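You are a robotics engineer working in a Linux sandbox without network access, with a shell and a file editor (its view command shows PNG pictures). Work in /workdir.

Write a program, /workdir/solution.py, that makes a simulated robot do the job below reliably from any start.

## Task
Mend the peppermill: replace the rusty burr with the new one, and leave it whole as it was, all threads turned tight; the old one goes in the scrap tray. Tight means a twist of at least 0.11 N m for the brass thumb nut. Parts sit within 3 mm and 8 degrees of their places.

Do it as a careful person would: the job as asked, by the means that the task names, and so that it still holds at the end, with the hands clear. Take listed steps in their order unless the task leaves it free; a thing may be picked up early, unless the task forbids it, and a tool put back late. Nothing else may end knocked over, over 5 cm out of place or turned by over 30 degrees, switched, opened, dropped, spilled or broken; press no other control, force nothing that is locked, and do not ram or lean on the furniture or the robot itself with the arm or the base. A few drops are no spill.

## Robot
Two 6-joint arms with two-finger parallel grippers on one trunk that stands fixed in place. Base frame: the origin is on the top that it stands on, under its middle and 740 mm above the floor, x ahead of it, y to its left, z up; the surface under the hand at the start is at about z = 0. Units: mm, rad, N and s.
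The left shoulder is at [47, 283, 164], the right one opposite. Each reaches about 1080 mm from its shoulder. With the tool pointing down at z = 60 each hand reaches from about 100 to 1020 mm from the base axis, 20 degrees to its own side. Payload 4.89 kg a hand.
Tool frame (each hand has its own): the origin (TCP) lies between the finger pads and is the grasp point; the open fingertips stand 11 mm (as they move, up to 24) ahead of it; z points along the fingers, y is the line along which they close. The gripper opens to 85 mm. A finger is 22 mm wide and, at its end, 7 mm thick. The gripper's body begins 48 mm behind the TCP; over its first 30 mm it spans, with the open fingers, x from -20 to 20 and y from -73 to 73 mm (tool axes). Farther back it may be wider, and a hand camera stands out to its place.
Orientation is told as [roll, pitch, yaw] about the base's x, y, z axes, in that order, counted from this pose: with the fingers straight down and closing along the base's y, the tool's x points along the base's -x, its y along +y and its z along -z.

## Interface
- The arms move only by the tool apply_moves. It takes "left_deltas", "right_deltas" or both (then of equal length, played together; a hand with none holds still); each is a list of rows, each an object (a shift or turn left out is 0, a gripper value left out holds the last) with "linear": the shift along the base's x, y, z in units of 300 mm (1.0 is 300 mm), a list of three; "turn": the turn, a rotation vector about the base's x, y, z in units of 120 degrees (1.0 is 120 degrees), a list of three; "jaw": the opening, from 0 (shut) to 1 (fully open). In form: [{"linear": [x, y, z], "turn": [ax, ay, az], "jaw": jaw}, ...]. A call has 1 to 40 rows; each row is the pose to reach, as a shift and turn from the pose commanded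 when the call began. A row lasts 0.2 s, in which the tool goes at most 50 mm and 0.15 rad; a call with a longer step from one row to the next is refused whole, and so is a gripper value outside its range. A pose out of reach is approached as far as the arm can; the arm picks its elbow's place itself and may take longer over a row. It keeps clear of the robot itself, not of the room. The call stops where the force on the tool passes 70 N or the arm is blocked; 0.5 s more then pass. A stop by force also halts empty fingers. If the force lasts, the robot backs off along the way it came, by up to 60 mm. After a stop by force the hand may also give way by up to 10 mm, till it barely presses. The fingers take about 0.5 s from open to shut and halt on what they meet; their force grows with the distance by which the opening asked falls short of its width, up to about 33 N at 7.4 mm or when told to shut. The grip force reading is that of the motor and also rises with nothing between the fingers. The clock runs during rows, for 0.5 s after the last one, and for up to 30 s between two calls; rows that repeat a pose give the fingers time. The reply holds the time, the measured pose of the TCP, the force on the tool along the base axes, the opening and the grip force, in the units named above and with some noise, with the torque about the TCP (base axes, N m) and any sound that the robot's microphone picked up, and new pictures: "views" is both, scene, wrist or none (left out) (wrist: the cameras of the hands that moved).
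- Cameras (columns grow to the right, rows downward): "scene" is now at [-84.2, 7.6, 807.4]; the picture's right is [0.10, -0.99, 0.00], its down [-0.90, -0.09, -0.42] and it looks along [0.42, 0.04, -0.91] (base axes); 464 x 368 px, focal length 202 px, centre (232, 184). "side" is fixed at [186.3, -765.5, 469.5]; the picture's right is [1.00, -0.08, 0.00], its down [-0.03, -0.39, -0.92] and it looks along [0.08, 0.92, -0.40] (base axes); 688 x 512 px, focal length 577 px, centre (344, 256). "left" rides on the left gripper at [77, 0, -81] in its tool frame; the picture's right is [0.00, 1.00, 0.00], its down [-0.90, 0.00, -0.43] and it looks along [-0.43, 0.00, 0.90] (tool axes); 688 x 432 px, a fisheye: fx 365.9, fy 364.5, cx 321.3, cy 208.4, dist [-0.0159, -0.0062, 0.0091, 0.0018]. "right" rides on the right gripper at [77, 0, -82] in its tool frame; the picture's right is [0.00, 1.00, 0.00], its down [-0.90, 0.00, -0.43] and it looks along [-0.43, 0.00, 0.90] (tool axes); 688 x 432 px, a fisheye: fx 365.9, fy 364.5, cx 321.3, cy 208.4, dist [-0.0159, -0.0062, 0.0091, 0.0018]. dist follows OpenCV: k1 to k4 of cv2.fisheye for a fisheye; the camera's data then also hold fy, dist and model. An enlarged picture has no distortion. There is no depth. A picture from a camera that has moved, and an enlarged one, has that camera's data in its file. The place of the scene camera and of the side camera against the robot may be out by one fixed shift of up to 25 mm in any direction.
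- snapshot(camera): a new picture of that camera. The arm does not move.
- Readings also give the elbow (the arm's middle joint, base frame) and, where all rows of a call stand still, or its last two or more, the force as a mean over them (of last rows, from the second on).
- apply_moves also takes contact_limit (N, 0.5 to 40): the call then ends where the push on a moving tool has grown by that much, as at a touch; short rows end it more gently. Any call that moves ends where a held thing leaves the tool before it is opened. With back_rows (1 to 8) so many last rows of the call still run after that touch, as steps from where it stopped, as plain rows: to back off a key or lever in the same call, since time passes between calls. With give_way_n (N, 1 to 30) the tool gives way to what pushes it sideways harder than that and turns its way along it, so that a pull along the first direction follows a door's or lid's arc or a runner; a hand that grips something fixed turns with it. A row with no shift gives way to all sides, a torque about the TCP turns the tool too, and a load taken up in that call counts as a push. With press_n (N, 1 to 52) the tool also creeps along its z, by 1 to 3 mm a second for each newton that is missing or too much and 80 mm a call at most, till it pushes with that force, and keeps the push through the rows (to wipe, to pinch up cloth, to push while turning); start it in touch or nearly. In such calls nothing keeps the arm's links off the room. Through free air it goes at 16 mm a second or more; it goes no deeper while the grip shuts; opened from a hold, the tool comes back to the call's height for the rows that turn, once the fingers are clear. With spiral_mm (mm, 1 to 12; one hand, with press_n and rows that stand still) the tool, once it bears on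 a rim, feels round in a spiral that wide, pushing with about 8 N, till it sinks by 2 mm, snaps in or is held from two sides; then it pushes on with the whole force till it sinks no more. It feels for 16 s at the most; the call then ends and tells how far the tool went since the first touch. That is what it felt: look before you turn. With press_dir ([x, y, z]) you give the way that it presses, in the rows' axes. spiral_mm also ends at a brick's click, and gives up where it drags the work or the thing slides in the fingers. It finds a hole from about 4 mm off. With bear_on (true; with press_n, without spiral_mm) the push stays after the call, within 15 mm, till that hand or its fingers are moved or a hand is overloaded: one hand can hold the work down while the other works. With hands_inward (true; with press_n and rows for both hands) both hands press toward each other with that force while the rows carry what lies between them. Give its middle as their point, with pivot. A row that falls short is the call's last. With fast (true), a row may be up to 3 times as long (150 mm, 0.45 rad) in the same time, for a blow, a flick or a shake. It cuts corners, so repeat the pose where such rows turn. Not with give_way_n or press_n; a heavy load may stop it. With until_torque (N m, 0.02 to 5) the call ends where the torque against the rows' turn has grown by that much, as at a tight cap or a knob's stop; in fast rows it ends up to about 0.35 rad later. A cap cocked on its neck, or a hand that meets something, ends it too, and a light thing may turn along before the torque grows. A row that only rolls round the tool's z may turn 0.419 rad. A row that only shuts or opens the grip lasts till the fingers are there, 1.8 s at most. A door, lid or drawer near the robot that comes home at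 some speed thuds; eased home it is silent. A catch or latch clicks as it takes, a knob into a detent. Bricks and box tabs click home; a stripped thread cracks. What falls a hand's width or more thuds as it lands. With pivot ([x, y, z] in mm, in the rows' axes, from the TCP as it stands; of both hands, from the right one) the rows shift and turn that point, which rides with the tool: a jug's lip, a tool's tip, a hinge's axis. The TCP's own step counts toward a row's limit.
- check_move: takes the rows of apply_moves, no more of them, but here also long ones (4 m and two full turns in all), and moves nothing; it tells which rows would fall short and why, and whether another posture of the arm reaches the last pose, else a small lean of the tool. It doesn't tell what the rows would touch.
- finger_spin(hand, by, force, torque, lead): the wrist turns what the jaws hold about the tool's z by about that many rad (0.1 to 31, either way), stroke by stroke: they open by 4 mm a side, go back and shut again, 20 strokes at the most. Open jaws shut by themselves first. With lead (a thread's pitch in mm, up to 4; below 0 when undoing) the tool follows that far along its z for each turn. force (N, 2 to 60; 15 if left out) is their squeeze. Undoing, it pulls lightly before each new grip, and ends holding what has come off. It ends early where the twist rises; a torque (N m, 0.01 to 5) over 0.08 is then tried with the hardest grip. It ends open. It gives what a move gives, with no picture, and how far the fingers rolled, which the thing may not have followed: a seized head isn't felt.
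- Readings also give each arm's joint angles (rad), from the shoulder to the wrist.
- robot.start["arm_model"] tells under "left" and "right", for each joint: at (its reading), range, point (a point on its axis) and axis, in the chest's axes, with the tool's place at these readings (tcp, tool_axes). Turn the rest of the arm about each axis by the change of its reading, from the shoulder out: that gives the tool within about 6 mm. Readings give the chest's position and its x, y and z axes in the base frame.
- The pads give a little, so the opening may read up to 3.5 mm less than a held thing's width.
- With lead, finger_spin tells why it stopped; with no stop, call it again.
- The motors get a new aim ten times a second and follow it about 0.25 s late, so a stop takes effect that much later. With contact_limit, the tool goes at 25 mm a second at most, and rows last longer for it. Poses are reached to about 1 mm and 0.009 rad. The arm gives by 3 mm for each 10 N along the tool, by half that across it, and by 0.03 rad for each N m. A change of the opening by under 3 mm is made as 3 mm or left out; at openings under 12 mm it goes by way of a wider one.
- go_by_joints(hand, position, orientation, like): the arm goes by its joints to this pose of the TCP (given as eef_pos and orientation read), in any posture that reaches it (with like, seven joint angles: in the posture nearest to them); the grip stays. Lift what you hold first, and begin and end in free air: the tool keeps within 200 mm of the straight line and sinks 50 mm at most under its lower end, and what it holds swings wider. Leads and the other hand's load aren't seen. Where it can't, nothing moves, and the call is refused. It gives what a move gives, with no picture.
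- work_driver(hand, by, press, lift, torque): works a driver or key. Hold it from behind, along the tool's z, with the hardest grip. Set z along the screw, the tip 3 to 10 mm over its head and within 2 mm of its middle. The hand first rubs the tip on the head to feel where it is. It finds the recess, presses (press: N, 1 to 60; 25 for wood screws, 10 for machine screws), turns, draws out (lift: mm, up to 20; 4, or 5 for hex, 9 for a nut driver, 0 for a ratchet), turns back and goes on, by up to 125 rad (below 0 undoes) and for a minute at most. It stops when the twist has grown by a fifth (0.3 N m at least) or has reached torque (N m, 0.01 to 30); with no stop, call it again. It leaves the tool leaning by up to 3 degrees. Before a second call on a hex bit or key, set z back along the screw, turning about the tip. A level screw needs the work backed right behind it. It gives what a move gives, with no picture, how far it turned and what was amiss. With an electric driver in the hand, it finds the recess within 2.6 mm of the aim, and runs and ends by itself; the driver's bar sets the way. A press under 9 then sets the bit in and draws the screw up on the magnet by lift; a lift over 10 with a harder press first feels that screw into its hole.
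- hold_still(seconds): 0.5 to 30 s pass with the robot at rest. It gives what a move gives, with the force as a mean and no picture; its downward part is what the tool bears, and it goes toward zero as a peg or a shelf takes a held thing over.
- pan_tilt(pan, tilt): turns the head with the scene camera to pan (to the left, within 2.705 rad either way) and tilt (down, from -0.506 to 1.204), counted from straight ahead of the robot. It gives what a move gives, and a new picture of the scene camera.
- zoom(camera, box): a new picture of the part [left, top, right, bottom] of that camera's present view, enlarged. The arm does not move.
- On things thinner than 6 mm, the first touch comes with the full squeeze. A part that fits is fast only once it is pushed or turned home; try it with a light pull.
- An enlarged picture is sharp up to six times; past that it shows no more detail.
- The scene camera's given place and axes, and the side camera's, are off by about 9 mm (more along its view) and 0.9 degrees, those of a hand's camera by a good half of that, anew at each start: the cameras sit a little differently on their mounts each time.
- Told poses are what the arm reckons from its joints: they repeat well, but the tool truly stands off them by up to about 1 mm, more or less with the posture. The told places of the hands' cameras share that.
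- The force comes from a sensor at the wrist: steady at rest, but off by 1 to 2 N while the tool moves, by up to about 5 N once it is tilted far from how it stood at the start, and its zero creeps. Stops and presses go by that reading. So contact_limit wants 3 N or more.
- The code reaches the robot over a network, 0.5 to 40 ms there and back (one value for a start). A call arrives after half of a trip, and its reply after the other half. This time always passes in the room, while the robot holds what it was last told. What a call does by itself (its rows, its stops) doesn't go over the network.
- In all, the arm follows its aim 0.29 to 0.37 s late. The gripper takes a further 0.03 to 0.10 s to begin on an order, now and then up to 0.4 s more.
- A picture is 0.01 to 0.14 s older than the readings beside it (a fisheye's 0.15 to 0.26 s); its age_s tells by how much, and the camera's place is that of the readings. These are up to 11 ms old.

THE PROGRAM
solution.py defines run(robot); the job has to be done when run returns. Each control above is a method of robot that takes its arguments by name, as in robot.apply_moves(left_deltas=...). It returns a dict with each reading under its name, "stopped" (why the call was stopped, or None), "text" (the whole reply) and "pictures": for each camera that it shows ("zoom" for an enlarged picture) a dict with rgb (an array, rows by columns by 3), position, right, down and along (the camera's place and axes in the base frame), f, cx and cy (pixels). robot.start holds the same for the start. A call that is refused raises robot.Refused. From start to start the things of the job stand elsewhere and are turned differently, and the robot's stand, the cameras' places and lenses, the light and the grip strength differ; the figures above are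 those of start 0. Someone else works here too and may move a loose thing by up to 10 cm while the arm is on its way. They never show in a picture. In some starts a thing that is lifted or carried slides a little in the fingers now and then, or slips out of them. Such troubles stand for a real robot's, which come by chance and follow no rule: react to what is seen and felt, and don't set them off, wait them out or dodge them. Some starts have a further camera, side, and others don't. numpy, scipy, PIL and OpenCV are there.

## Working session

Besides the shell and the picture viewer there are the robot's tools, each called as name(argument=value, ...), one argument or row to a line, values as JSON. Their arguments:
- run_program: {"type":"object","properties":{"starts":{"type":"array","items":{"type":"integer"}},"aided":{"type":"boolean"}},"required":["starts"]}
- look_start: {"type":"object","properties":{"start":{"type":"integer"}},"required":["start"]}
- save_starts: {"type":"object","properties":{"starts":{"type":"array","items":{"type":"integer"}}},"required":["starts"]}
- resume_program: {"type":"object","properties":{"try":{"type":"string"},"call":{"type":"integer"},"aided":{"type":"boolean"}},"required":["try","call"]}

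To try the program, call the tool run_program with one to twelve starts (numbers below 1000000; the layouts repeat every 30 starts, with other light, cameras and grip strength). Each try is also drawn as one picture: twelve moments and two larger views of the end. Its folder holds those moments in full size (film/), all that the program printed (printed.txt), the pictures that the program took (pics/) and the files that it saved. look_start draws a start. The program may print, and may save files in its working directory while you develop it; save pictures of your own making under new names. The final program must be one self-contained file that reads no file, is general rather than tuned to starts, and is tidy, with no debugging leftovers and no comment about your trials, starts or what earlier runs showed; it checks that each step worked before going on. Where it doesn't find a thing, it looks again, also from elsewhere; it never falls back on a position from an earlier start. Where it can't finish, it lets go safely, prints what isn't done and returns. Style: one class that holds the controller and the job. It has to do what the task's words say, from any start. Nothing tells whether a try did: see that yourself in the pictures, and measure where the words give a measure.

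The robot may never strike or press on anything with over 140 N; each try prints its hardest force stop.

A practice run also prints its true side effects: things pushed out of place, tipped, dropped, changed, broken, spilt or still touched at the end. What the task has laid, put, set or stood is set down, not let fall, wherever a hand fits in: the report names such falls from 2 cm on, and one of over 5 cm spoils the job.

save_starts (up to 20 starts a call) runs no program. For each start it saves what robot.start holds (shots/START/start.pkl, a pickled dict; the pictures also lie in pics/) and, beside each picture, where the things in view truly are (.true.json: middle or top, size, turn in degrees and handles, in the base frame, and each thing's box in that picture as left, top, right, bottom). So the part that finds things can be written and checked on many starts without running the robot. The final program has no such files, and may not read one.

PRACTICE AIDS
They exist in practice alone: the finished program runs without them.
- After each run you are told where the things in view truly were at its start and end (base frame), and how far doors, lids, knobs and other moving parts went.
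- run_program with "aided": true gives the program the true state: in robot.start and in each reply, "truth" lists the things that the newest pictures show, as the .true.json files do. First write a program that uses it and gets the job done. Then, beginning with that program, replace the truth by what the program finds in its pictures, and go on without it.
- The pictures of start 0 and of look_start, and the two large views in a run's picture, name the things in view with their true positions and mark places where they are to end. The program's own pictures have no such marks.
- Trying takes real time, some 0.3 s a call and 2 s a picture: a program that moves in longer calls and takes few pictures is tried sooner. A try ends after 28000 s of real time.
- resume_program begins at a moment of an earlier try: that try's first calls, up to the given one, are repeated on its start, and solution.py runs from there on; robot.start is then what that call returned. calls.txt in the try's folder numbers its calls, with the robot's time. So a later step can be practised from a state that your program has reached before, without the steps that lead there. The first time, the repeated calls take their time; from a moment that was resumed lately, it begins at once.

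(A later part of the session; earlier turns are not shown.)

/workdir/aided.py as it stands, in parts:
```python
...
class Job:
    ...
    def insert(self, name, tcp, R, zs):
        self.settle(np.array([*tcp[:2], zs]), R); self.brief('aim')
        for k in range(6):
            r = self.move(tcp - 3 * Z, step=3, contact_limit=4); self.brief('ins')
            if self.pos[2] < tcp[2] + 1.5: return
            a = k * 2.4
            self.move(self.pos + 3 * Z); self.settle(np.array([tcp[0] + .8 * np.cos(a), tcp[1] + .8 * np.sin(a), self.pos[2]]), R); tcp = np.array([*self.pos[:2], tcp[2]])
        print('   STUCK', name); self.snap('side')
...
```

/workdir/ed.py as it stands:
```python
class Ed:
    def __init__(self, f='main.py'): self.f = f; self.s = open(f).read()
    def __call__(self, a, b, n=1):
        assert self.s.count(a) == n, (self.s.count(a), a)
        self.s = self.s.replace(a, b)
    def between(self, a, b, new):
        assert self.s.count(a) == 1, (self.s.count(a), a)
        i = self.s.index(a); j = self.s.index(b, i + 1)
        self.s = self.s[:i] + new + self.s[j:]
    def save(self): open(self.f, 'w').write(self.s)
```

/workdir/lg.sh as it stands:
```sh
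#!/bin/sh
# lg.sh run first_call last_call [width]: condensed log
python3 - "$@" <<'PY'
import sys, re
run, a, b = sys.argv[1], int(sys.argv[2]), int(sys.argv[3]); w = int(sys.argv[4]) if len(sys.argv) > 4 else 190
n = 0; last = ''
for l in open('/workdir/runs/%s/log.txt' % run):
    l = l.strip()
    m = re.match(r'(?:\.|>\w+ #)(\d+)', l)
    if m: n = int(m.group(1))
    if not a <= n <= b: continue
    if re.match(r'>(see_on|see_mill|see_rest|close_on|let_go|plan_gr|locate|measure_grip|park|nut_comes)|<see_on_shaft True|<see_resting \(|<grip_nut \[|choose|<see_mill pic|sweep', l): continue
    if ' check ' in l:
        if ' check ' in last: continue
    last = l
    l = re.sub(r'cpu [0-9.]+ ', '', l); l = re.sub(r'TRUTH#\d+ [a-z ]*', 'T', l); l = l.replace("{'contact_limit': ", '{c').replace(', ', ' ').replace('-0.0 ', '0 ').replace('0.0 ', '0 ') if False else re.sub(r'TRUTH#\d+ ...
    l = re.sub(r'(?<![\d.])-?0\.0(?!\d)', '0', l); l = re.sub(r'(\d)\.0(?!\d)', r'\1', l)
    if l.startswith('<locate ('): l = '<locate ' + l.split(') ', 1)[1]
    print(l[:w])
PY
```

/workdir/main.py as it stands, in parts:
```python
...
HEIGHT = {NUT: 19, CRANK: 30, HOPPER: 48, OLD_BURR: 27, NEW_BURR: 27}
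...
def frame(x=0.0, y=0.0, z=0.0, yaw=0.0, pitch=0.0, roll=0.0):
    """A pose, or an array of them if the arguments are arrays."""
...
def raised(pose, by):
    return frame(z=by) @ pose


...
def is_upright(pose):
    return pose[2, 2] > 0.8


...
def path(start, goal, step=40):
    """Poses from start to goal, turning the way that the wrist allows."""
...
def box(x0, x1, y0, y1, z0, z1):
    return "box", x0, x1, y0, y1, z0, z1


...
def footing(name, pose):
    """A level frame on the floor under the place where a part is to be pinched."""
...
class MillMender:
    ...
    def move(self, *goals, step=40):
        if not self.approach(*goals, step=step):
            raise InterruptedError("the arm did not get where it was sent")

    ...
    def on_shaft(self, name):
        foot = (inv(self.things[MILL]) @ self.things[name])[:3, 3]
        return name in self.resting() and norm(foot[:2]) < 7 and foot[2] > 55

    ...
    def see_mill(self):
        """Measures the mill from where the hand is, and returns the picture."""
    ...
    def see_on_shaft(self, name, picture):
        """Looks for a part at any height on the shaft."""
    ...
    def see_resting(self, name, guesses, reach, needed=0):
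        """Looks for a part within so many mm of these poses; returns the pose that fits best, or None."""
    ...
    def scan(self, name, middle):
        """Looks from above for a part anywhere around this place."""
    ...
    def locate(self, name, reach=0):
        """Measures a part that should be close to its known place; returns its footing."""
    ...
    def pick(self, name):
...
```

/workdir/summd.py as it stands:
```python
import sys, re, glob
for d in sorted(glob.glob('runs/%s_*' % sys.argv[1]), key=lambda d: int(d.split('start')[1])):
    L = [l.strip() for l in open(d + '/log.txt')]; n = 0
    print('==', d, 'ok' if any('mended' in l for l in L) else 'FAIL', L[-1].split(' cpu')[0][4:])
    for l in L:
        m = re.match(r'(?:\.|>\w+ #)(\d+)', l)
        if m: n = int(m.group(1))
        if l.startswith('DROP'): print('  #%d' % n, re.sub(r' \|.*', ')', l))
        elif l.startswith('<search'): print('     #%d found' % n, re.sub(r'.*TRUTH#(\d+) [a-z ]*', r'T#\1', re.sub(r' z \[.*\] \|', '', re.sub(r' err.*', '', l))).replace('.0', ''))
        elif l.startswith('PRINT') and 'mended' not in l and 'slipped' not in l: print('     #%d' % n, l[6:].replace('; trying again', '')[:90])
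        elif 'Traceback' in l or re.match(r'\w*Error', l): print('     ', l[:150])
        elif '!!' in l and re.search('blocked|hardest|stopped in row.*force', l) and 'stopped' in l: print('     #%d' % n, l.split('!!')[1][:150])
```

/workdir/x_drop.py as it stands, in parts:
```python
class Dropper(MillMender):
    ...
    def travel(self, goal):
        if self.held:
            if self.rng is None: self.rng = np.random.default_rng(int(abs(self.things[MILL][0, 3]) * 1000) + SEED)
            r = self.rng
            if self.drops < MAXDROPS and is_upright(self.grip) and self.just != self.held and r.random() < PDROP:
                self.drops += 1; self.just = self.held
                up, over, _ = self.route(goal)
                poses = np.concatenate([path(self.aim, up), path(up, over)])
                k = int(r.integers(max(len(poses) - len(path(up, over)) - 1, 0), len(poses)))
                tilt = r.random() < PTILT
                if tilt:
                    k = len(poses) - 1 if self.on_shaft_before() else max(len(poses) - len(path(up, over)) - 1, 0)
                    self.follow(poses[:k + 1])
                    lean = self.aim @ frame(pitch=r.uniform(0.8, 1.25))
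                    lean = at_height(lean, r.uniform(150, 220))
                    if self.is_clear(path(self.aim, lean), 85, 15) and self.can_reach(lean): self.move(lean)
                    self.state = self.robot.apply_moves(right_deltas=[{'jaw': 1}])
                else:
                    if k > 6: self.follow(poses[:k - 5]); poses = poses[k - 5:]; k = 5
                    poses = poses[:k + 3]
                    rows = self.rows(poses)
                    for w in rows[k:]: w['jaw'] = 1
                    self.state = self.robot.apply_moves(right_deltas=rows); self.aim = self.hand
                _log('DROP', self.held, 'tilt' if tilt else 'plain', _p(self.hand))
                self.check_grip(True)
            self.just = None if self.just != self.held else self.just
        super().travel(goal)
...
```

View /workdir/runs/030_start26/film.png

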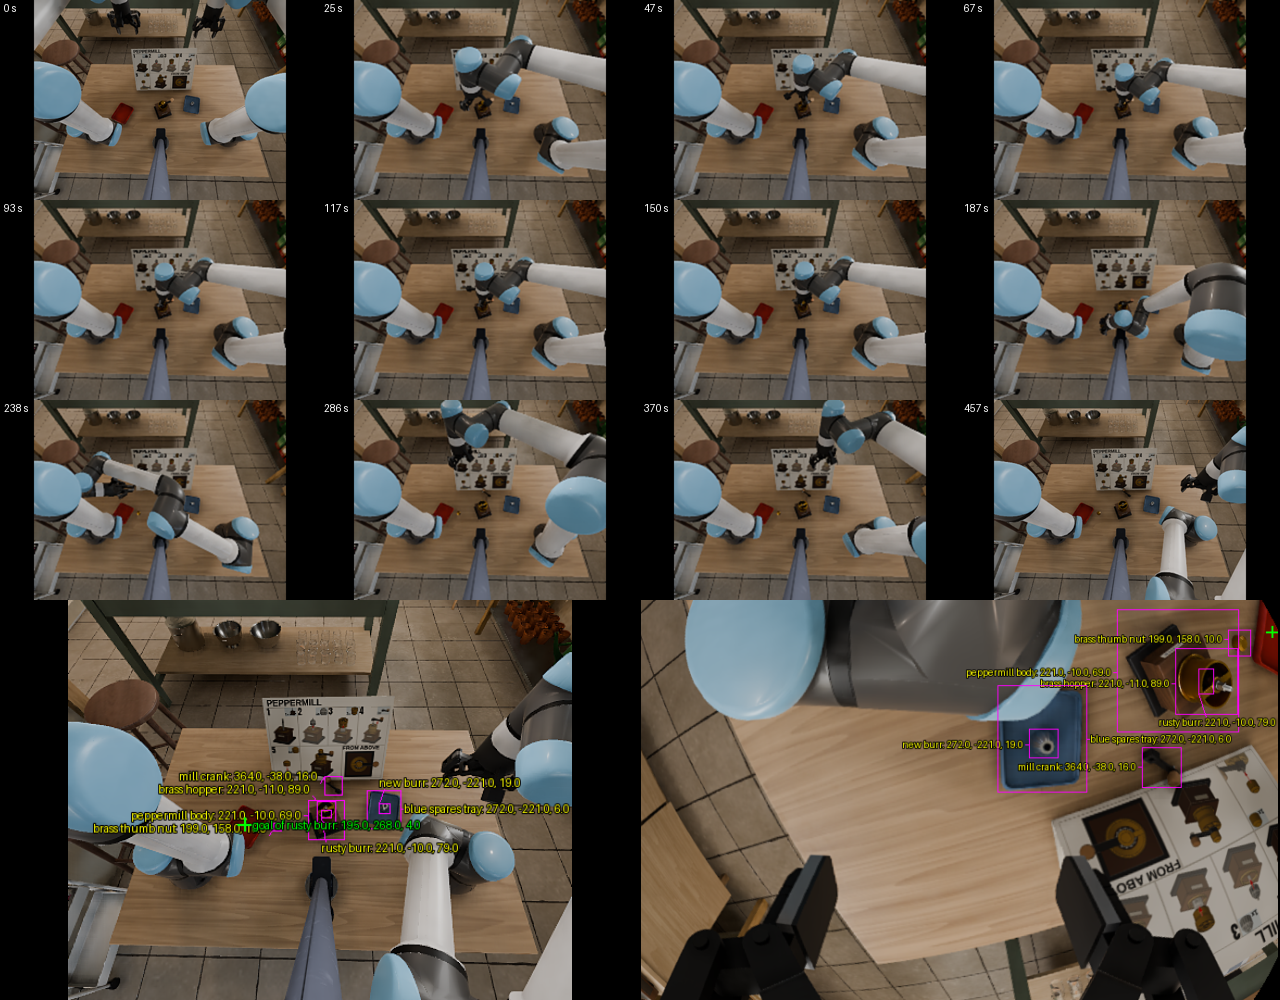

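```bash
cd /workdir && cat > /tmp/e.py <<'EOF'
import sys; sys.path.insert(0, '/workdir')
from ed import Ed
rep = Ed()
rep('box(max(z / 2 - 2, 0), 195, -210, 210, z, z + 38)', 'box(max(z / 2 - 2, 0), 400, -210, 210, z, z + 38)')
rep('''        self.move(raised(self.aim, HEIGHT[name] + 12), step=15)
''', '''        self.move(self.aim @ frame(z=HEIGHT[name] + 12), step=15)
''')
rep.between('    def locate(self', '    def pick(self', '''    def locate(self, name, reach=0):
        """Measures a part that should be close to its known place; returns its footing."""
        pose = self.things[name]
        if self.on_shaft(name):
            missing = not self.see_on_shaft(name, self.see_mill())
        else:
            seen = self.see_resting(name, [pose], reach)
            self.things[name] = pose if seen is None else seen
            missing = seen is None and is_upright(pose)
        if missing:
            self.lost[name] = pose
            raise InterruptedError(f"the {name} is not where it was")
        return footing(name, self.things[name])

''')
rep('def scan(self, name, middle):', 'def scan(self, name, middle, needed):')
rep('pose = self.see_resting(name, guesses, 7, needed=0.55)', 'pose = self.see_resting(name, guesses, 7, needed)')
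rep('''        for middle in [np.maximum(last, [170, -500])] + places:
            if self.scan(name, middle):
                return
''', '''        for needed in (0.55, 0):
            if any(self.scan(name, middle, needed) for middle in [np.maximum(last, [170, -500])] + places):
                return
''')
rep.save()
EOF
python3 /tmp/e.py && sed -i 's/^SEED, MAXDROPS, PDROP, PTILT = .*/SEED, MAXDROPS, PDROP, PTILT = 1, 3, 0.5, 0.6/; s/r.uniform(150, 220)/r.uniform(130, 190)/; s/r.random() < PDROP:/r.random() < (PDROP if self.held in (CRANK, HOPPER) else PDROP \/ 3):/' x_drop.py && cat main.py debug.py x_drop.py > solution.py && python3 -c "import solution"
```

```text
(no output)
```

run_program(
  starts=[2,6,7,8,9,10],
  aided=true,
)

```text
start 2: the program ran to its end; ended at 978 s after 654 calls; force stops 0; side effects: mill nut was dropped, not set down; mill hopper was dropped, not set down; picture: runs/031_start2/film.png
truly, at the start (base frame, mm): peppermill body middle [302.0, -63.0, 69.0], turned -67.0 degrees; new burr middle [186.0, -277.0, 19.0], turned -96.0 degrees; brass hopper middle [302.0, -63.0, 89.0], turned -67.0 degrees; mill crank middle [314.0, -91.0, 130.0], turned -67.0 degrees; brass thumb nut middle [302.0, -63.0, 137.0], turned -67.0 degrees; rusty burr middle [302.0, -63.0, 79.0], turned -67.0 degrees; mill scrap top [284.0, 282.0, 4.0], turned -98.0 degrees; peppermill leaflet middle [480.0, 50.0, 133.0], turned -90.0 degrees
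truly, at the end (base frame, mm): peppermill body middle [302.0, -62.0, 69.0], turned -66.0 degrees; new burr middle [302.0, -62.0, 79.0], turned -71.0 degrees; brass hopper middle [302.0, -62.0, 89.0], turned -65.0 degrees; mill crank middle [312.0, -91.0, 130.0], turned -70.0 degrees; brass thumb nut middle [302.0, -62.0, 136.0], turned 126.0 degrees; rusty burr middle [285.0, 281.0, 18.0], turned -77.0 degrees; mill scrap top [284.0, 282.0, 4.0], turned -98.0 degrees; peppermill leaflet middle [480.0, 50.0, 133.0], turned -90.0 degrees; blue spares tray middle [186.0, -277.0, 6.0], turned -96.0 degrees
the crank slipped out of the fingers; trying again
the hopper slipped out of the fingers; trying again
the hopper is not where it was; trying again
the hopper slipped out of the fingers; trying again
the hopper is not where it was; trying again
the hopper slipped out of the fingers; trying again
the hopper slipped out of the fingers; trying again
the hopper is not where it was; trying again
the thumb nut slipped out of the fingers; trying again
the hand cannot get at the thumb nut; trying again
the hand cannot get at the thumb nut; trying again
The mill is mended.

start 6: the program ran to its end; ended at 1079 s after 650 calls; force stops 0; side effects: none; picture: runs/031_start6/film.png
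truly, at the start (base frame, mm): peppermill body middle [264.0, -86.0, 69.0], turned -91.0 degrees; new burr middle [199.0, -269.0, 19.0], turned -101.0 degrees; brass hopper middle [264.0, -86.0, 89.0], turned -91.0 degrees; mill crank middle [264.0, -116.0, 130.0], turned -91.0 degrees; brass thumb nut middle [264.0, -86.0, 137.0], turned -91.0 degrees; rusty burr middle [264.0, -86.0, 79.0], turned -91.0 degrees; mill scrap top [278.0, 380.0, 4.0], turned -53.0 degrees; peppermill leaflet middle [504.0, 171.0, 133.0], turned -91.0 degrees
truly, at the end (base frame, mm): peppermill body middle [264.0, -86.0, 69.0], turned -91.0 degrees; new burr middle [199.0, -270.0, 19.0], turned -102.0 degrees; brass hopper middle [264.0, -85.0, 89.0], turned -91.0 degrees; mill crank middle [423.0, -119.0, 11.0], turned -66.0 degrees; brass thumb nut middle [260.0, 70.0, 10.0], turned -80.0 degrees; rusty burr middle [264.0, -86.0, 79.0], turned -91.0 degrees; mill scrap top [278.0, 380.0, 4.0], turned -53.0 degrees; blue spares tray middle [200.0, -271.0, 6.0], turned -102.0 degrees; peppermill leaflet middle [504.0, 171.0, 133.0], turned -91.0 degrees
the crank slipped out of the fingers; trying again
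the crank is not where it was; trying again
the crank is not where it was; trying again
the crank is not where it was; trying again
the crank is not where it was; trying again
the crank is not where it was; trying again
the crank is not where it was; trying again
the crank is not where it was; trying again
the crank is not where it was; trying again
the crank is not where it was; trying again
the crank is not where it was; trying again
the crank is not where it was; trying again
the crank is not where it was; trying again
the crank is not where it was; trying again
the crank is not where it was; trying again
the crank is not where it was; trying again
Stopped: the crank could not be brought to its place. Not done: take off the crank, take off the hopper, scrap the rusty burr, fit the new burr, fit the hopper, fit the crank, fit the thumb nut, tighten the thumb nut.

start 7: the program ran to its end; ended at 805 s after 519 calls; force stops 0; side effects: mill old burr was dropped, not set down; picture: runs/031_start7/film.png
truly, at the start (base frame, mm): peppermill body middle [296.0, -23.0, 69.0], turned -52.0 degrees; new burr middle [246.0, -329.0, 19.0], turned -65.0 degrees; brass hopper middle [296.0, -23.0, 89.0], turned -52.0 degrees; mill crank middle [315.0, -47.0, 130.0], turned -52.0 degrees; brass thumb nut middle [296.0, -23.0, 137.0], turned -52.0 degrees; rusty burr middle [296.0, -23.0, 79.0], turned -52.0 degrees; mill scrap top [262.0, 328.0, 4.0], turned -123.0 degrees; peppermill leaflet middle [493.0, -78.0, 133.0], turned -90.0 degrees
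truly, at the end (base frame, mm): peppermill body middle [296.0, -23.0, 69.0], turned -52.0 degrees; new burr middle [296.0, -22.0, 79.0], turned -52.0 degrees; brass hopper middle [296.0, -22.0, 89.0], turned 128.0 degrees; mill crank middle [315.0, -46.0, 130.0], turned -52.0 degrees; brass thumb nut middle [296.0, -23.0, 136.0], turned -14.0 degrees; rusty burr middle [270.0, 324.0, 18.0], turned -86.0 degrees; mill scrap top [262.0, 328.0, 4.0], turned -123.0 degrees; peppermill leaflet middle [493.0, -78.0, 133.0], turned -90.0 degrees; blue spares tray middle [246.0, -329.0, 6.0], turned -65.0 degrees
the crank slipped out of the fingers; trying again
the rusty burr slipped out of the fingers; trying again
the hopper slipped out of the fingers; trying again
The mill is mended.

start 8: the program ran to its end; ended at 928 s after 573 calls; force stops 0; side effects: mill old burr was dropped, not set down; picture: runs/031_start8/film.png
truly, at the start (base frame, mm): peppermill body middle [296.0, 33.0, 69.0], turned -118.0 degrees; new burr middle [275.0, -259.0, 19.0], turned -120.0 degrees; brass hopper middle [296.0, 33.0, 89.0], turned -118.0 degrees; mill crank middle [281.0, 6.0, 130.0], turned -118.0 degrees; brass thumb nut middle [296.0, 33.0, 137.0], turned -118.0 degrees; rusty burr middle [296.0, 33.0, 79.0], turned -118.0 degrees; mill scrap top [204.0, 304.0, 4.0], turned -126.0 degrees; peppermill leaflet middle [521.0, 33.0, 133.0], turned -88.0 degrees
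truly, at the end (base frame, mm): peppermill body middle [296.0, 33.0, 69.0], turned -118.0 degrees; new burr middle [296.0, 33.0, 79.0], turned -117.0 degrees; brass hopper middle [296.0, 34.0, 89.0], turned -118.0 degrees; mill crank middle [282.0, 7.0, 130.0], turned -118.0 degrees; brass thumb nut middle [296.0, 33.0, 136.0], turned -174.0 degrees; rusty burr middle [230.0, 285.0, 18.0], turned -114.0 degrees; mill scrap top [204.0, 304.0, 4.0], turned -126.0 degrees; peppermill leaflet middle [521.0, 33.0, 133.0], turned -88.0 degrees; scrap tray middle [204.0, 304.0, 11.0], turned -126.0 degrees; blue spares tray middle [275.0, -259.0, 6.0], turned -120.0 degrees
the thumb nut slipped out of the fingers; trying again
the thumb nut is not where it was; trying again
the crank slipped out of the fingers; trying again
the crank is not where it was; trying again
the crank is not where it was; trying again
the arm did not get where it was sent; trying again
the rusty burr slipped out of the fingers; trying again
The mill is mended.

start 9: the program ran to its end; ended at 691 s after 493 calls; force stops 0; side effects: none; picture: runs/031_start9/film.png
truly, at the start (base frame, mm): peppermill body middle [241.0, 90.0, 69.0], turned -102.0 degrees; new burr middle [184.0, -276.0, 19.0], turned -76.0 degrees; brass hopper middle [241.0, 90.0, 89.0], turned -102.0 degrees; mill crank middle [235.0, 60.0, 130.0], turned -102.0 degrees; brass thumb nut middle [241.0, 90.0, 137.0], turned -102.0 degrees; rusty burr middle [241.0, 90.0, 79.0], turned -102.0 degrees; mill scrap top [247.0, 336.0, 4.0], turned -116.0 degrees; peppermill leaflet middle [470.0, 83.0, 133.0], turned -84.0 degrees; scrap tray middle [247.0, 336.0, 11.0], turned -116.0 degrees
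truly, at the end (base frame, mm): peppermill body middle [241.0, 90.0, 69.0], turned -102.0 degrees; new burr middle [112.0, 145.0, 16.0], turned 162.0 degrees; brass hopper middle [150.0, -140.0, 24.0], turned -102.0 degrees; mill crank middle [289.0, -92.0, 15.0], turned -102.0 degrees; brass thumb nut middle [200.0, -60.0, 10.0], turned -118.0 degrees; rusty burr middle [246.0, 336.0, 18.0], turned -77.0 degrees; mill scrap top [247.0, 336.0, 4.0], turned -116.0 degrees; blue spares tray middle [190.0, -277.0, 6.0], turned -71.0 degrees
the new burr slipped out of the fingers; trying again
the new burr is not where it was; trying again
the new burr is not where it was; trying again
Stopped: the new burr was not found. Not done: fit the new burr, fit the hopper, fit the crank, fit the thumb nut, tighten the thumb nut.

start 10: the program ran to its end; ended at 592 s after 373 calls; force stops 0; side effects: none; picture: runs/031_start10/film.png
truly, at the start (base frame, mm): peppermill body middle [268.0, -164.0, 69.0], turned -27.0 degrees; new burr middle [234.0, -333.0, 19.0], turned -103.0 degrees; brass hopper middle [268.0, -164.0, 89.0], turned -27.0 degrees; mill crank middle [295.0, -178.0, 130.0], turned -27.0 degrees; brass thumb nut middle [268.0, -164.0, 137.0], turned -27.0 degrees; rusty burr middle [268.0, -164.0, 79.0], turned -27.0 degrees; mill scrap top [166.0, 167.0, 4.0], turned -72.0 degrees; peppermill leaflet middle [477.0, -104.0, 133.0], turned -89.0 degrees
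truly, at the end (base frame, mm): peppermill body middle [268.0, -164.0, 69.0], turned -27.0 degrees; new burr middle [268.0, -164.0, 79.0], turned -27.0 degrees; brass hopper middle [267.0, -164.0, 89.0], turned -27.0 degrees; mill crank middle [295.0, -178.0, 130.0], turned -27.0 degrees; brass thumb nut middle [268.0, -164.0, 136.0], turned 53.0 degrees; rusty burr middle [166.0, 167.0, 18.0], turned -77.0 degrees; mill scrap top [166.0, 167.0, 4.0], turned -72.0 degrees; peppermill leaflet middle [477.0, -104.0, 133.0], turned -89.0 degrees; blue spares tray middle [234.0, -333.0, 6.0], turned -103.0 degrees
The mill is mended.
```

```bash
cd /workdir && python3 summd.py 031 | cut -c1-150 | awk '/^==/{c=0; s=$2} {c++; if(s ~ /start6/ && c>8) next; print}'
```

```text
== runs/031_start2 ok calls 654 clock 977.7
     #119 found T#121[195, 59] yaw 140 tilt 0 est (217.9 39 0 | -40.2 0 -0)
  #134 DROP hopper plain (289.6 110.9 220.2)
     #143 found T#145[300, 89] yaw -67 tilt 0 est (299.5 88.7 0.3 | -66.9 0 0)
     #236 the hopper is not where it was
     #247 found T#249[300, 89] yaw -67 tilt 0 est (299.6 88.6 0.2 | 113.1 -0 -0)
     #276 found T#278[299, 89] yaw -67 tilt 0 est (298.5 89 0.3 | -67 0 0)
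     #286 the hopper is not where it was
     #298 found T#300[299, 89] yaw -67 tilt 0 est (298.5 89.2 0.2 | 113.6 -0 -0)
  #322 DROP hopper tilt (298.1 89.3 175.8)
     #331 found T#333[301, 83] yaw -68 tilt 83 est (310.1 61.4 25 | 112.3 82.6 -0)
     #356 found T#358[320, 100] yaw 11 tilt 83 est (327.7 76.9 25.8 | 106.7 84.1 0)
     #391 the hopper is not where it was
     #402 found T#404[298, -293] yaw 55 tilt 0 est (297.8 -292.8 0.1 | -124.5 0 0)
     #512 found T#514[232, -72] yaw -13 tilt 0 est (274.4 -46.8 77.4 | -37.8 89.7 -0)
     #514 the hand cannot get at the thumb nut
     #528 found T#530[232, -72] yaw -13 tilt 0 est (275.7 -53.2 77.5 | -37.9 90 -0.8)
     #530 the hand cannot get at the thumb nut
     #542 found T#544[232, -72] yaw -13 tilt 0 est (231.2 -71.4 0 | -37.2 0 -0)
== runs/031_start6 FAIL calls 650 clock 1079.2
  #105 DROP crank plain (325.9 -102.8 220.4)
     #114 found T#116[291, -187] yaw 124 tilt 90 est (320.2 -203.8 10 | -57.1 -0 90.3)
     #137 the crank is not where it was
     #148 found T#150[418, -120] yaw 24 tilt 90 est (396.7 -145.8 9.8 | -156.2 0 89.7)
     #172 the crank is not where it was
     #183 found T#185[422, -119] yaw -67 tilt 90 est (396.3 -96.8 9.8 | 112.6 -0 89.7)
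     #206 the crank is not where it was
== runs/031_start7 ok calls 519 clock 805.3
  #113 DROP crank tilt (161.9 -107.1 161.5)
     #189 found T#191[381, -294] yaw 98 tilt 90 est (400.6 -322.7 10 | -83.3 -0 90.4)
  #251 DROP rusty burr plain (261.4 330.1 219.9)
     #260 found T#262[270, 324] yaw -86 tilt 0 est (268.8 325.3 4 | 103.1 -0 -0)
  #330 DROP hopper tilt (270.2 160.6 164.5)
     #339 found T#341[309, 111] yaw -51 tilt 0 est (308.6 112.1 0.1 | -50.7 0 0)
== runs/031_start8 ok calls 573 clock 928.3
  #85 DROP thumb nut plain (200.8 105.8 219.8)
     #94 found T#96[175, 55] yaw -23 tilt 180 est (175 54.5 19 | -80.2 0.2 180)
     #123 the thumb nut is not where it was
     #134 found T#136[162, 134] yaw -28 tilt 90 est (166 141.8 12.5 | 60.8 90 178.8)
  #177 DROP crank tilt (343.1 216.2 219.7)
     #186 found T#188[334, 267] yaw 9 tilt 164 est (300.4 260.8 15.3 | -170.7 15.4 -180)
     #210 the crank is not where it was
     #221 found T#223[180, -85] yaw 54 tilt 164 est (160.2 -112.7 15.5 | -125.2 15.3 -180)
     #248 the crank is not where it was
     #276 found T#278[171, -79] yaw 59 tilt 90 est (142.1 -97.6 9.7 | -121 -0 -89.6)
     #303 the arm did not get where it was sent
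  #342 DROP rusty burr tilt (230.1 285.4 279.8)
     #351 found T#353[230, 285] yaw -114 tilt 0 est (230.2 284.9 4 | 66.4 -0 0)
== runs/031_start9 FAIL calls 493 clock 691.5
  #192 DROP new burr tilt (185.6 -271.9 177.5)
     #202 found T#204[218, -238] yaw 137 tilt 90 est (228 -228.2 20.6 | -134.6 89.9 -0.2)
     #228 the new burr is not where it was
     #247 found T#249[119, 165] yaw -108 tilt 90 est (131.5 162 15.5 | 164.4 89.3 0)
     #294 the new burr is not where it was
     #488 found <search RAISED RuntimeError('the new burr was not found')
     #488 Stopped: the new burr was not found. Not done: fit the new burr, fit the hopper, fit the c
== runs/031_start10 ok calls 373 clock 591.5
```

```bash
cd /workdir && ./lg.sh 031_start2 230 237 200; echo ...; ./lg.sh 031_start2 249 287 200 | grep -v "^match.*hopper.*0\.[0-9]*\]$" | head -40; echo ----; ./lg.sh 031_start6 150 173 200 | grep -v is_part
```

```text
.232 t348 {c6} [299.5 88.6 41.9] [0.002 0.004 -1.156] F [-0.3 0 0.7] Mz 0.01 gap 85.2
match pic#238 hopper [(299.5 88.9 0.4 | -65.7 0 0) 0.808]
is_part hopper False q 0.81 col 0.38 rg -0.04 bg -0.08 g 0.41
<locate RAISED InterruptedError('the hopper is not where it was')
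<pick RAISED InterruptedError('the hopper is not where it was')
PRINT the hopper is not where it was; trying again
...
>pick #249 hopper
<plan_grasp (0 0 41.8 | 0 0 0) cpu 0
.251 t375  [299.9 86.5 120.1] [0.002 0.005 0.901] F [-0.1 0.6 1.2] Mz 0 gap 85.2
.253 t384 {c6} [300.1 88.1 85.7] [0 0.004 1.974] F [0.2 0.2 1] Mz 0.01 gap 85.2
is_part hopper True q 0.95 col 1.00 rg 0.10 bg -1.25 g -0.29
<locate T[300 89] yaw -67 tilt 0 z [0 48] | est (299.7 88.6 0.3 | 113.2 0 0) err [-0.3 -0.4]
.257 t388 {c6} [300.4 88 41.8] [0 0.004 1.974] F [-0.3 0 0.6] Mz 0.01 gap 85.2
is_part hopper True q 0.91 col 1.00 rg 0.09 bg -1.22 g -0.28
<locate T[300 89] yaw -67 tilt 0 z [0 48] | est (299.8 88.5 0.1 | 113.1 0 0) err [-0.2 -0.5]
.264 t395  [299.8 87.7 42.3] [0 0.004 1.974] F [-0.3 0.3 1] Mz 0 gap 58.1
>fit #265 hopper
.267 t398  [290 16.8 220] [-0.002 0.001 1.986] F [-0.2 -0.2 0.5] Mz 0.01 gap 0 !! heard: thud stopped in row 7 (right hand): the held thing left the tool; the commanded pose is now the measured one
<fit RAISED InterruptedError('the hopper slipped out of the fingers')
PRINT the hopper slipped out of the fingers; trying again
>search #267 hopper
.268 t399  [289.9 16.8 220] [-0.002 0.003 1.986] F [0 0 0.6] Mz 0 gap 85.2
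>scan #268 hopper [289.72 17.63] 0.550
is_part hopper True q 0.87 col 1.00 rg 0.12 bg -1.43 g -0.23
.276 t414 {c6} [296.8 87.6 120] [0.002 0 0.902] F [0.4 0.3 1.4] Mz 0.01 gap 85.2
is_part hopper True q 0.82 col 1.00 rg 0.13 bg -1.49 g -0.21
<scan True cpu 6.5
<search None T[299 89] yaw -67 tilt 0 z [0 48] | est (298.5 89 0.3 | -67 0 0) err [-0.5 0]
>pick #278 hopper
<plan_grasp (0 0 41.8 | 0 0 0) cpu 0
.280 t418  [296.8 87.7 120.2] [0.002 0 0.902] F [0.5 0 1] Mz 0 gap 85.2
.282 t428 {c6} [298.1 88.4 86.2] [-0.003 0 -1.169] F [-0.8 0.1 1] Mz 0.01 gap 85.2
is_part hopper True q 0.86 col 0.62 rg 0.04 bg -0.51 g 0.19
<locate T[299 89] yaw -67 tilt 0 z [0 48] | est (298.3 89.6 0.5 | -67.4 0 0) err [-0.7 0.6]
.286 t432 {c6} [298.3 89.8 42.4] [-0.004 0 -1.178] F [0 0.1 0.7] Mz 0.01 gap 85.2
is_part hopper False q 0.81 col 0.33 rg -0.05 bg -0.05 g 0.45
<locate RAISED InterruptedError('the hopper is not where it was')
<pick RAISED InterruptedError('the hopper is not where it was')
PRINT the hopper is not where it was; trying again
----
>pick #150 crank
<plan_grasp (-3.6 0 28.7 | 0 -11.5 0) cpu 0
.152 t269  [423 -123.3 120.1] [-0.004 -0.004 0.417] F [-0.2 0.5 0.5] Mz 0.01 gap 36.3
.154 t280 {c6} [442.3 -102.5 57.5] [-0.005 -0.2 1.986] F [0.1 -0.1 0.6] Mz 0 gap 36.3
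match pic#156 crank [(396.1 -146.4 9.6 | -155.4 0 89.2) 0.645]
<locate T[418 -120] yaw 24 tilt 90 z [-1 22] | est (396.1 -146.4 9.6 | -155.4 0 89.2) err [5.4 -13.9]
.158 t284 {c6} [441.5 -102.4 29.2] [-0.005 -0.201 2.004] F [-0.3 0.2 0.5] Mz 0.01 gap 36.3
match pic#160 crank [(396.1 -146.1 9.8 | -155.1 0 89.2) 0.703]
<locate T[418 -120] yaw 24 tilt 90 z [-1 22] | est (396.1 -146.1 9.8 | -155.1 0 89.2) err [5.3 -13.5]
.161 t286 {c4} [441.6 -102.4 29.4] [-0.005 -0.201 2.004] F [-0.2 0.2 0.4] Mz 0 gap 36.3
.162 t287  [441.6 -102.4 29.5] [-0.007 -0.201 2.003] F [-0.4 0.3 0.7] Mz 0 gap 21.7
>set_down #163 [(395.4 -98.1 9.2 | 114.4 -0.3 72.1) (434 -89.4 9.2 | 45.7 -0.3 72.1) (391.4 -135.7 9.2 | -176.8 -0.3 72.1) (397.3 -136.7 9.2 | 109.5 -0.3 72.1) ..]
.166 t299 {c6} [432 -148.1 84.4] [-0.005 -0.503 0.424] F [-2.8 -0.4 0] Mz -0.04 gap 21.7
match pic#168 crank [(394.8 -99.1 59.7 | 114.5 -0.1 70.8) 0.627]
<measure_grip True grip (-24.1 60 -14.8 | 90.1 -0.4 99.7) T[421 -122] yaw -66 tilt 73 z [49 80] | est (394.8 -99.1 59.7 | 114.5 -0.1 70.8) err [-13.7 -4.4]
.169 t302 {c6} [432.9 -148.2 41.7] [0 -0.486 0.422] F [-2.3 -0.5 0.3] Mz -0.03 gap 21.7
.170 t304 {c3} [433.1 -148 33.2] [0 -0.486 0.422] F [-2.8 -0.7 0.2] Mz -0.03 gap 21.7
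.171 t306  [433.1 -148 33.2] [0 -0.486 0.422] F [-2.7 -0.6 0.7] Mz -0.02 gap 37.2
match pic#174 crank [(400.2 -94.7 0 | 122.2 0 0) 0.265]
<locate RAISED InterruptedError('the crank is not where it was')
<set_down RAISED InterruptedError('the crank is not where it was')
<park RAISED InterruptedError('the crank is not where it was')
PRINT the crank is not where it was; trying again
```

```bash
cd /workdir && ./lg.sh 031_start9 204 229 200 | grep -v is_part; echo; ./lg.sh 031_start9 249 295 200 | grep -v is_part | tail -22; echo; ./lg.sh 031_start8 298 303 260 | tail -8
```

```text
>pick #204 new burr
.205 check 9 right hand would fall short: row 9 (row 9: the arm would meet the robot's body; short by 3 mm and 0 rad; no clear posture reaches the last pose from here; it does with the tool turned by 
<plan_grasp (-1.8 -3.1 30.5 | -120 11.5 0) cpu 0.6
.209 t318  [220.2 -235.9 125] [-0.003 0.007 0.317] F [0.5 -0.1 0.1] Mz 0.02 gap 48.3
.211 t328 {c6} [217.8 -234 74.3] [-0.003 0.209 1.848] F [0.8 0 -0.1] Mz -0.02 gap 48.3
match pic#213 new burr [(227.4 -227.8 20.7 | -133.3 89.9 -0.1) 0.872]
<locate T[218 -238] yaw 137 tilt 90 z [-2 43] | est (227.4 -227.8 20.7 | -133.3 89.9 -0.1) err [9.4 10.2]
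.215 t333 {c6} [217.8 -234.1 35.9] [-0.004 0.209 1.866] F [0.6 -0.4 0] Mz 0 gap 48.3
match pic#217 new burr [(227.5 -228 20.7 | -133.2 89.8 -0.1) 0.826]
<locate T[218 -238] yaw 137 tilt 90 z [-2 43] | est (227.5 -228 20.7 | -133.2 89.8 -0.1) err [9.5 10]
.218 t336  [217.6 -233.8 36.6] [-0.002 0.209 1.866] F [-0.1 -1.3 3.7] Mz -0.01 gap 36.9
>set_down #219 [(122.5 142 17.5 | 73.1 78.1 -118.7) (114.8 130.4 17.5 | 4.3 78.1 -118.7) (111.8 152.6 17.5 | 141.8 78.1 -118.7) (376.7 -227.8 17.5 | 13.9 78.1 -118.7) ..]
.222 t347 {c6} [110.1 139.4 82.4] [-0.001 0.005 1.256] F [0.5 -0.4 -1] Mz 0.02 gap 36.9
match pic#224 new burr [(122.2 141.2 68.1 | 72.9 78.5 -118.9) 0.807]
<measure_grip True grip (5.4 -10.9 -14.4 | 1.2 78.2 -118.6) T[109 138] yaw 97 tilt 95 z [43 89] | est (122.2 141.2 68.1 | 72.9 78.5 -118.9) err [13.2 3.2]
.225 t350 {c6} [110.2 139.8 40.3] [-0.001 0.004 1.256] F [0.8 -0.3 -0.6] Mz 0.02 gap 36.9
.226 t352 {c3} [110.5 139.9 32.4] [-0.001 0.005 1.258] F [0.7 -0.2 -0.9] Mz 0.02 gap 27
.227 t353  [110.5 139.9 32.5] [-0.001 0.005 1.258] F [0.8 -0.2 0.3] Mz 0.02 gap 48.6
match pic#230 new burr [(119.8 147.9 0 | -167.6 0 0) 0.238]
<locate RAISED InterruptedError('the new burr is not where it was')
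<set_down RAISED InterruptedError('the new burr is not where it was')
<park RAISED InterruptedError('the new burr is not where it was')
PRINT the new burr is not where it was; trying again

.250 check 9 right hand would fall short: row 2 3 4 5 6 7 8 9 (row 2: the arm would meet the other arm; short by 1 mm and 0.314 rad; no clear posture reaches the last pose from here; it does with the 
<plan_grasp (-3.6 0 30.5 | 0 -11.5 0) cpu 0.4
.275 t379  [117.6 166.6 220.8] [-0.002 -0.005 1.26] F [0.8 -0.4 0] Mz 0.02 gap 48.3
.277 t389 {c6} [122.5 164.9 69.8] [-0.001 -0.201 2.873] F [0.2 0.1 -0.8] Mz 0.04 gap 48.3
match pic#279 new burr [(131.4 161.1 15.8 | -18.1 89.7 180) 0.729]
<locate T[119 165] yaw -108 tilt 90 z [-7 39] | est (131.5 162 15.5 | 164.4 89.3 0) err [12.5 -3]
.281 t393 {c6} [122.9 164.8 31] [-0.001 -0.201 2.873] F [0.6 0 -0.6] Mz 0.04 gap 48.3
match pic#283 new burr [(131.6 161.4 15.9 | -16.4 89.6 -180) 0.784]
<locate T[119 165] yaw -108 tilt 90 z [-7 39] | est (131.6 161.4 15.9 | -16.4 89.6 -180) err [12.6 -3.6]
.284 t396  [122.9 164.8 30.9] [-0.001 -0.201 2.873] F [0.7 0.1 -0.8] Mz 0.05 gap 30.8
>set_down #285 [(107.1 129.1 14.6 | 72.1 73.2 1.2) (98 139.5 14.6 | 3.3 73.2 1.2) (117.7 134.1 14.6 | 140.8 73.2 1.2) (358.4 -221.9 14.6 | 12.9 73.2 1.2) ..]
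.288 t408 {c6} [108.9 133.3 81.8] [0 -0.503 1.255] F [1.3 -0.5 -0.3] Mz 0.1 gap 30.8
match pic#290 new burr [(107.3 128.3 65.5 | 72 73.4 1) 0.864]
<measure_grip True grip (-12.6 0.2 -11.8 | 179.8 77.8 -179.3) T[111 141] yaw 146 tilt 73 z [43 94] | est (107.3 128.3 65.5 | 72 73.4 1) err [-3.7 -12.7]
.291 t412 {c6} [109.1 133.9 39.4] [0 -0.503 1.255] F [1.5 -0.4 -0.4] Mz 0.12 gap 30.8
.292 t413 {c3} [109.4 134.2 32.1] [0 -0.503 1.255] F [1.5 0 0.8] Mz 0.1 gap 30.8
.293 t414  [109.4 134.1 32] [0 -0.503 1.255] F [1.4 -0.5 0.7] Mz 0.11 gap 48.3
match pic#296 new burr [(108.6 132.6 0 | 71.1 0 0) 0.210]
<locate RAISED InterruptedError('the new burr is not where it was')
<set_down RAISED InterruptedError('the new burr is not where it was')
<park RAISED InterruptedError('the new burr is not where it was')
PRINT the new burr is not where it was; trying again

match pic#300 crank [(306.5 176 50.2 | -145.8 -0.1 -4.8) 0.726]
<measure_grip True grip (20.8 60 -33.3 | 90.3 0.2 -62) T[333 192] yaw 35 tilt 5 z [50 84] | est (306.5 176 50.2 | -145.8 -0.1 -4.8) err [-1.7 0.9]
.301 t509 {c6} [347.2 223.5 43.9] [-0.021 1.014 2.134] F [1.8 -1.5 -1.6] Mz -0.06 gap 21.5
.302 t511 {c3} [347.2 223.4 35.6] [-0.019 1.014 2.136] F [2.3 -1.9 -0.7] Mz -0.08 gap 21.5
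.303 t512  [347.2 223.4 35.6] [-0.019 1.014 2.136] F [2.1 -1.6 -0.8] Mz -0.07 gap 37.1
<set_down RAISED InterruptedError('the arm did not get where it was sent')
<park RAISED InterruptedError('the arm did not get where it was sent')
PRINT the arm did not get where it was sent; trying again
```

```bash
cd /workdir && ./lg.sh 031_start2 490 504 230 | grep -v "is_part"; grep -n "DROP\|slipped" runs/031_start2/log.txt | grep -v RAISED | cut -c1-100; grep -n "left the tool" runs/031_start2/log.txt | cut -c1-150
```

```text
match pic#494 thumb nut [(159.6 -129.1 0.2 | 113.8 0 0) 0.963]
<locate T[160 -130] yaw -30 tilt 0 z [0 19] | est (159.6 -129.1 0.2 | 113.8 0 0) err [-0.4 0.9]
.495 t736  [160.2 -129.5 27.2] [0.002 -0.002 1.991] F [-0.3 0 1.7] Mz 0 gap 24.7
>fit #496 thumb nut
.498 t739  [269.6 -34.5 220.3] [0.007 0 1.991] F [-0.9 0.3 0.8] Mz 0 gap 0 !! heard: thud stopped in row 9 (right hand): the held thing left the tool; the commanded pose is now the measured one
<fit RAISED InterruptedError('the thumb nut slipped out of the fingers')
PRINT the thumb nut slipped out of the fingers; trying again
>search #498 thumb nut
.499 t741  [269.9 -34.3 220.1] [0.007 0 1.991] F [-1.3 0.2 0.7] Mz -0.01 gap 84.7
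match pic#502 mill body [(301.6 -62.2 0 | 113.6 0 0) 0.785]
match pic#502 thumb nut [(301.6 -62.1 131.4 | 113.6 0.8 0) 0.342]
match pic#502 thumb nut [(301.5 -62.2 128 | 113.6 0.1 -0.1) 0.315]
<see_on_shaft False cpu 0.2
>scan #502 thumb nut [269.21 -34.06] 0.550
140:  PRINT the crank slipped out of the fingers; trying again
216:      DROP hopper plain (289.6 110.9 220.2 | 113.6 0.1 0.1)
219:  PRINT the hopper slipped out of the fingers; trying again
471:  PRINT the hopper slipped out of the fingers; trying again
622:    DROP hopper tilt (298.1 89.3 175.8 | 112.8 61.8 -0.3)
624:  PRINT the hopper slipped out of the fingers; trying again
700:  PRINT the hopper slipped out of the fingers; trying again
991:  PRINT the thumb nut slipped out of the fingers; trying again
137:      .110 t181  [249.1, 117.5, 187.1] [0.002, 0.541, 1.972] F [0.0, 0.3, 1.9] Mz 0.0 gap 0.0 !! heard: thud stopped in row 5 (right hand): the he
469:    .267 t398  [290.0, 16.8, 220.0] [-0.002, 0.001, 1.986] F [-0.2, -0.2, 0.5] Mz 0.01 gap 0.0 !! heard: thud stopped in row 7 (right hand): the h
698:    .346 t522  [296.6, 91.9, 84.1] [0.004, -0.349, -1.166] F [-0.2, 0.3, 0.9] Mz -0.01 gap 19.2 !! stopped in row 4 (right hand): the held thing l
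989:    .498 t739  [269.6, -34.5, 220.3] [0.007, 0.0, 1.991] F [-0.9, 0.3, 0.8] Mz 0.0 gap 0.0 !! heard: thud stopped in row 9 (right hand): the held 
```

```bash
cd /workdir && ls runs/031_start2 | head; grep -n "thud\|heard" runs/031_start2/log.txt | cut -c1-170; echo; grep -n "heard" runs/031_start7/log.txt runs/031_start8/log.txt | cut -c1-150; ./lg.sh 031_start2 544 575 170 | grep -v "is_part\|^match"
```

```text
calls.txt
film
film.png
log.txt
pics
printed.txt
rec.pkl
solution.py
137:      .110 t181  [249.1, 117.5, 187.1] [0.002, 0.541, 1.972] F [0.0, 0.3, 1.9] Mz 0.0 gap 0.0 !! heard: thud stopped in row 5 (right hand): the held thing left the to
215:      .134 t223  [289.6, 110.9, 220.2] [0.002, 0.002, 1.983] F [-0.6, 0.4, 0.9] Mz 0.0 gap 85.2 !! heard: thud
469:    .267 t398  [290.0, 16.8, 220.0] [-0.002, 0.001, 1.986] F [-0.2, -0.2, 0.5] Mz 0.01 gap 0.0 !! heard: thud stopped in row 7 (right hand): the held thing left the t
621:    .322 t482  [298.1, 89.3, 175.8] [-0.005, 1.079, 1.969] F [-1.1, 0.4, 0.7] Mz 0.1 gap 85.2 !! heard: thud
989:    .498 t739  [269.6, -34.5, 220.3] [0.007, 0.0, 1.991] F [-0.9, 0.3, 0.8] Mz 0.0 gap 0.0 !! heard: thud stopped in row 9 (right hand): the held thing left the tool;

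runs/031_start7/log.txt:139:      .113 t186  [161.9, -107.1, 161.5] [-0.003, 0.979, 2.241] F [1.2, -0.3, 0.1] Mz -0.09 gap 85.1 !! heard: thud
runs/031_start7/log.txt:795:      .251 t433  [261.4, 330.1, 219.9] [0.011, 0.018, 1.799] F [0.5, -0.5, 0.3] Mz -0.03 gap 85.1 !! heard: thud
runs/031_start7/log.txt:941:    .330 t520  [270.2, 160.6, 164.5] [-0.003, 0.84, 2.241] F [1.2, 0.1, 0.0] Mz -0.14 gap 85.1 !! heard: thud
runs/031_start8/log.txt:104:      .85 t151  [200.8, 105.8, 219.8] [-0.002, -0.004, 1.742] F [-0.1, -0.3, -0.1] Mz 0.0 gap 85.3 !! heard: thud
runs/031_start8/log.txt:316:      .177 t291  [343.1, 216.2, 219.7] [-0.004, 0.079, 1.093] F [-0.3, 0.3, 0.0] Mz 0.0 gap 85.3 !! heard: thud
runs/031_start8/log.txt:821:      .342 t568  [230.1, 285.4, 279.8] [0.002, 0.0, 1.157] F [0.1, -0.7, -0.1] Mz -0.01 gap 84.7 !! heard: thud
>pick #544 thumb nut
<plan_grasp (-4.4 -7.6 29.4 | -120 28.6 0) cpu 0.5
.546 t806  [230.5 -70.4 120.3] [-0.003 0 0.782] F [-0.8 -0.1 1] Mz 0.02 gap 41.5
.549 t819 {c6} [223.1 -74.4 57.3] [0.002 0.501 -2.738] F [-1.6 -0.5 0.8] Mz -0.04 gap 41.5
<locate T[232 -72] yaw -13 tilt 0 z [0 19] | est (230.7 -71.4 0.1 | -37.2 0 0) err [-1.3 0.6]
.553 t823 {c6} [222.6 -74.4 30] [0.002 0.499 -2.738] F [-1.2 -0.3 0.8] Mz -0.04 gap 41.5
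<locate T[232 -72] yaw -13 tilt 0 z [0 19] | est (230.7 -71.3 0.1 | -37.2 0 0) err [-1.3 0.7]
.556 t825  [222.5 -74.4 29.9] [0.002 0.501 -2.738] F [-2 0.5 1] Mz -0.09 gap 24.7
>fit #557 thumb nut
<measure_grip True grip (6.3 -0.1 -30.3 | 116.6 13.9 -25.4) T[341 -67] yaw 135 tilt 0 z [190 209] | est (340.6 -66.4 190 | 113.8 -0.1 0) err [-0.4 0.6]
.566 t841 {c6} [310.2 -63.4 177] [0.003 0.503 -0.103] F [-0.6 0.2 -0.1] Mz 0.01 gap 24.5
<measure_grip True grip (6.1 -0.2 -29.8 | 116.8 13.6 -24.9) T[302 -63] yaw 135 tilt 0 z [147 166] | est (301.2 -62.6 148.1 | 113.8 -0.4 0.6) err [-0.8 0.4]
.570 t844 {c3.5} [310.2 -63.1 162.9] [0.005 0.496 -0.11] F [0 0.4 1.1] Mz 0.05 gap 24.5
<measure_grip True grip (6 -0.3 -30 | 116.9 13.4 -24.4) T[302 -62] yaw 133 tilt 0 z [133 152] | est (301.3 -62.3 133.7 | 113.4 -0.5 0.6) err [-0.7 -0.3]
.573 t846  [310.2 -63.1 162.8] [0.005 0.496 -0.11] F [0 0.1 0.3] Mz 0.04 gap 42
```

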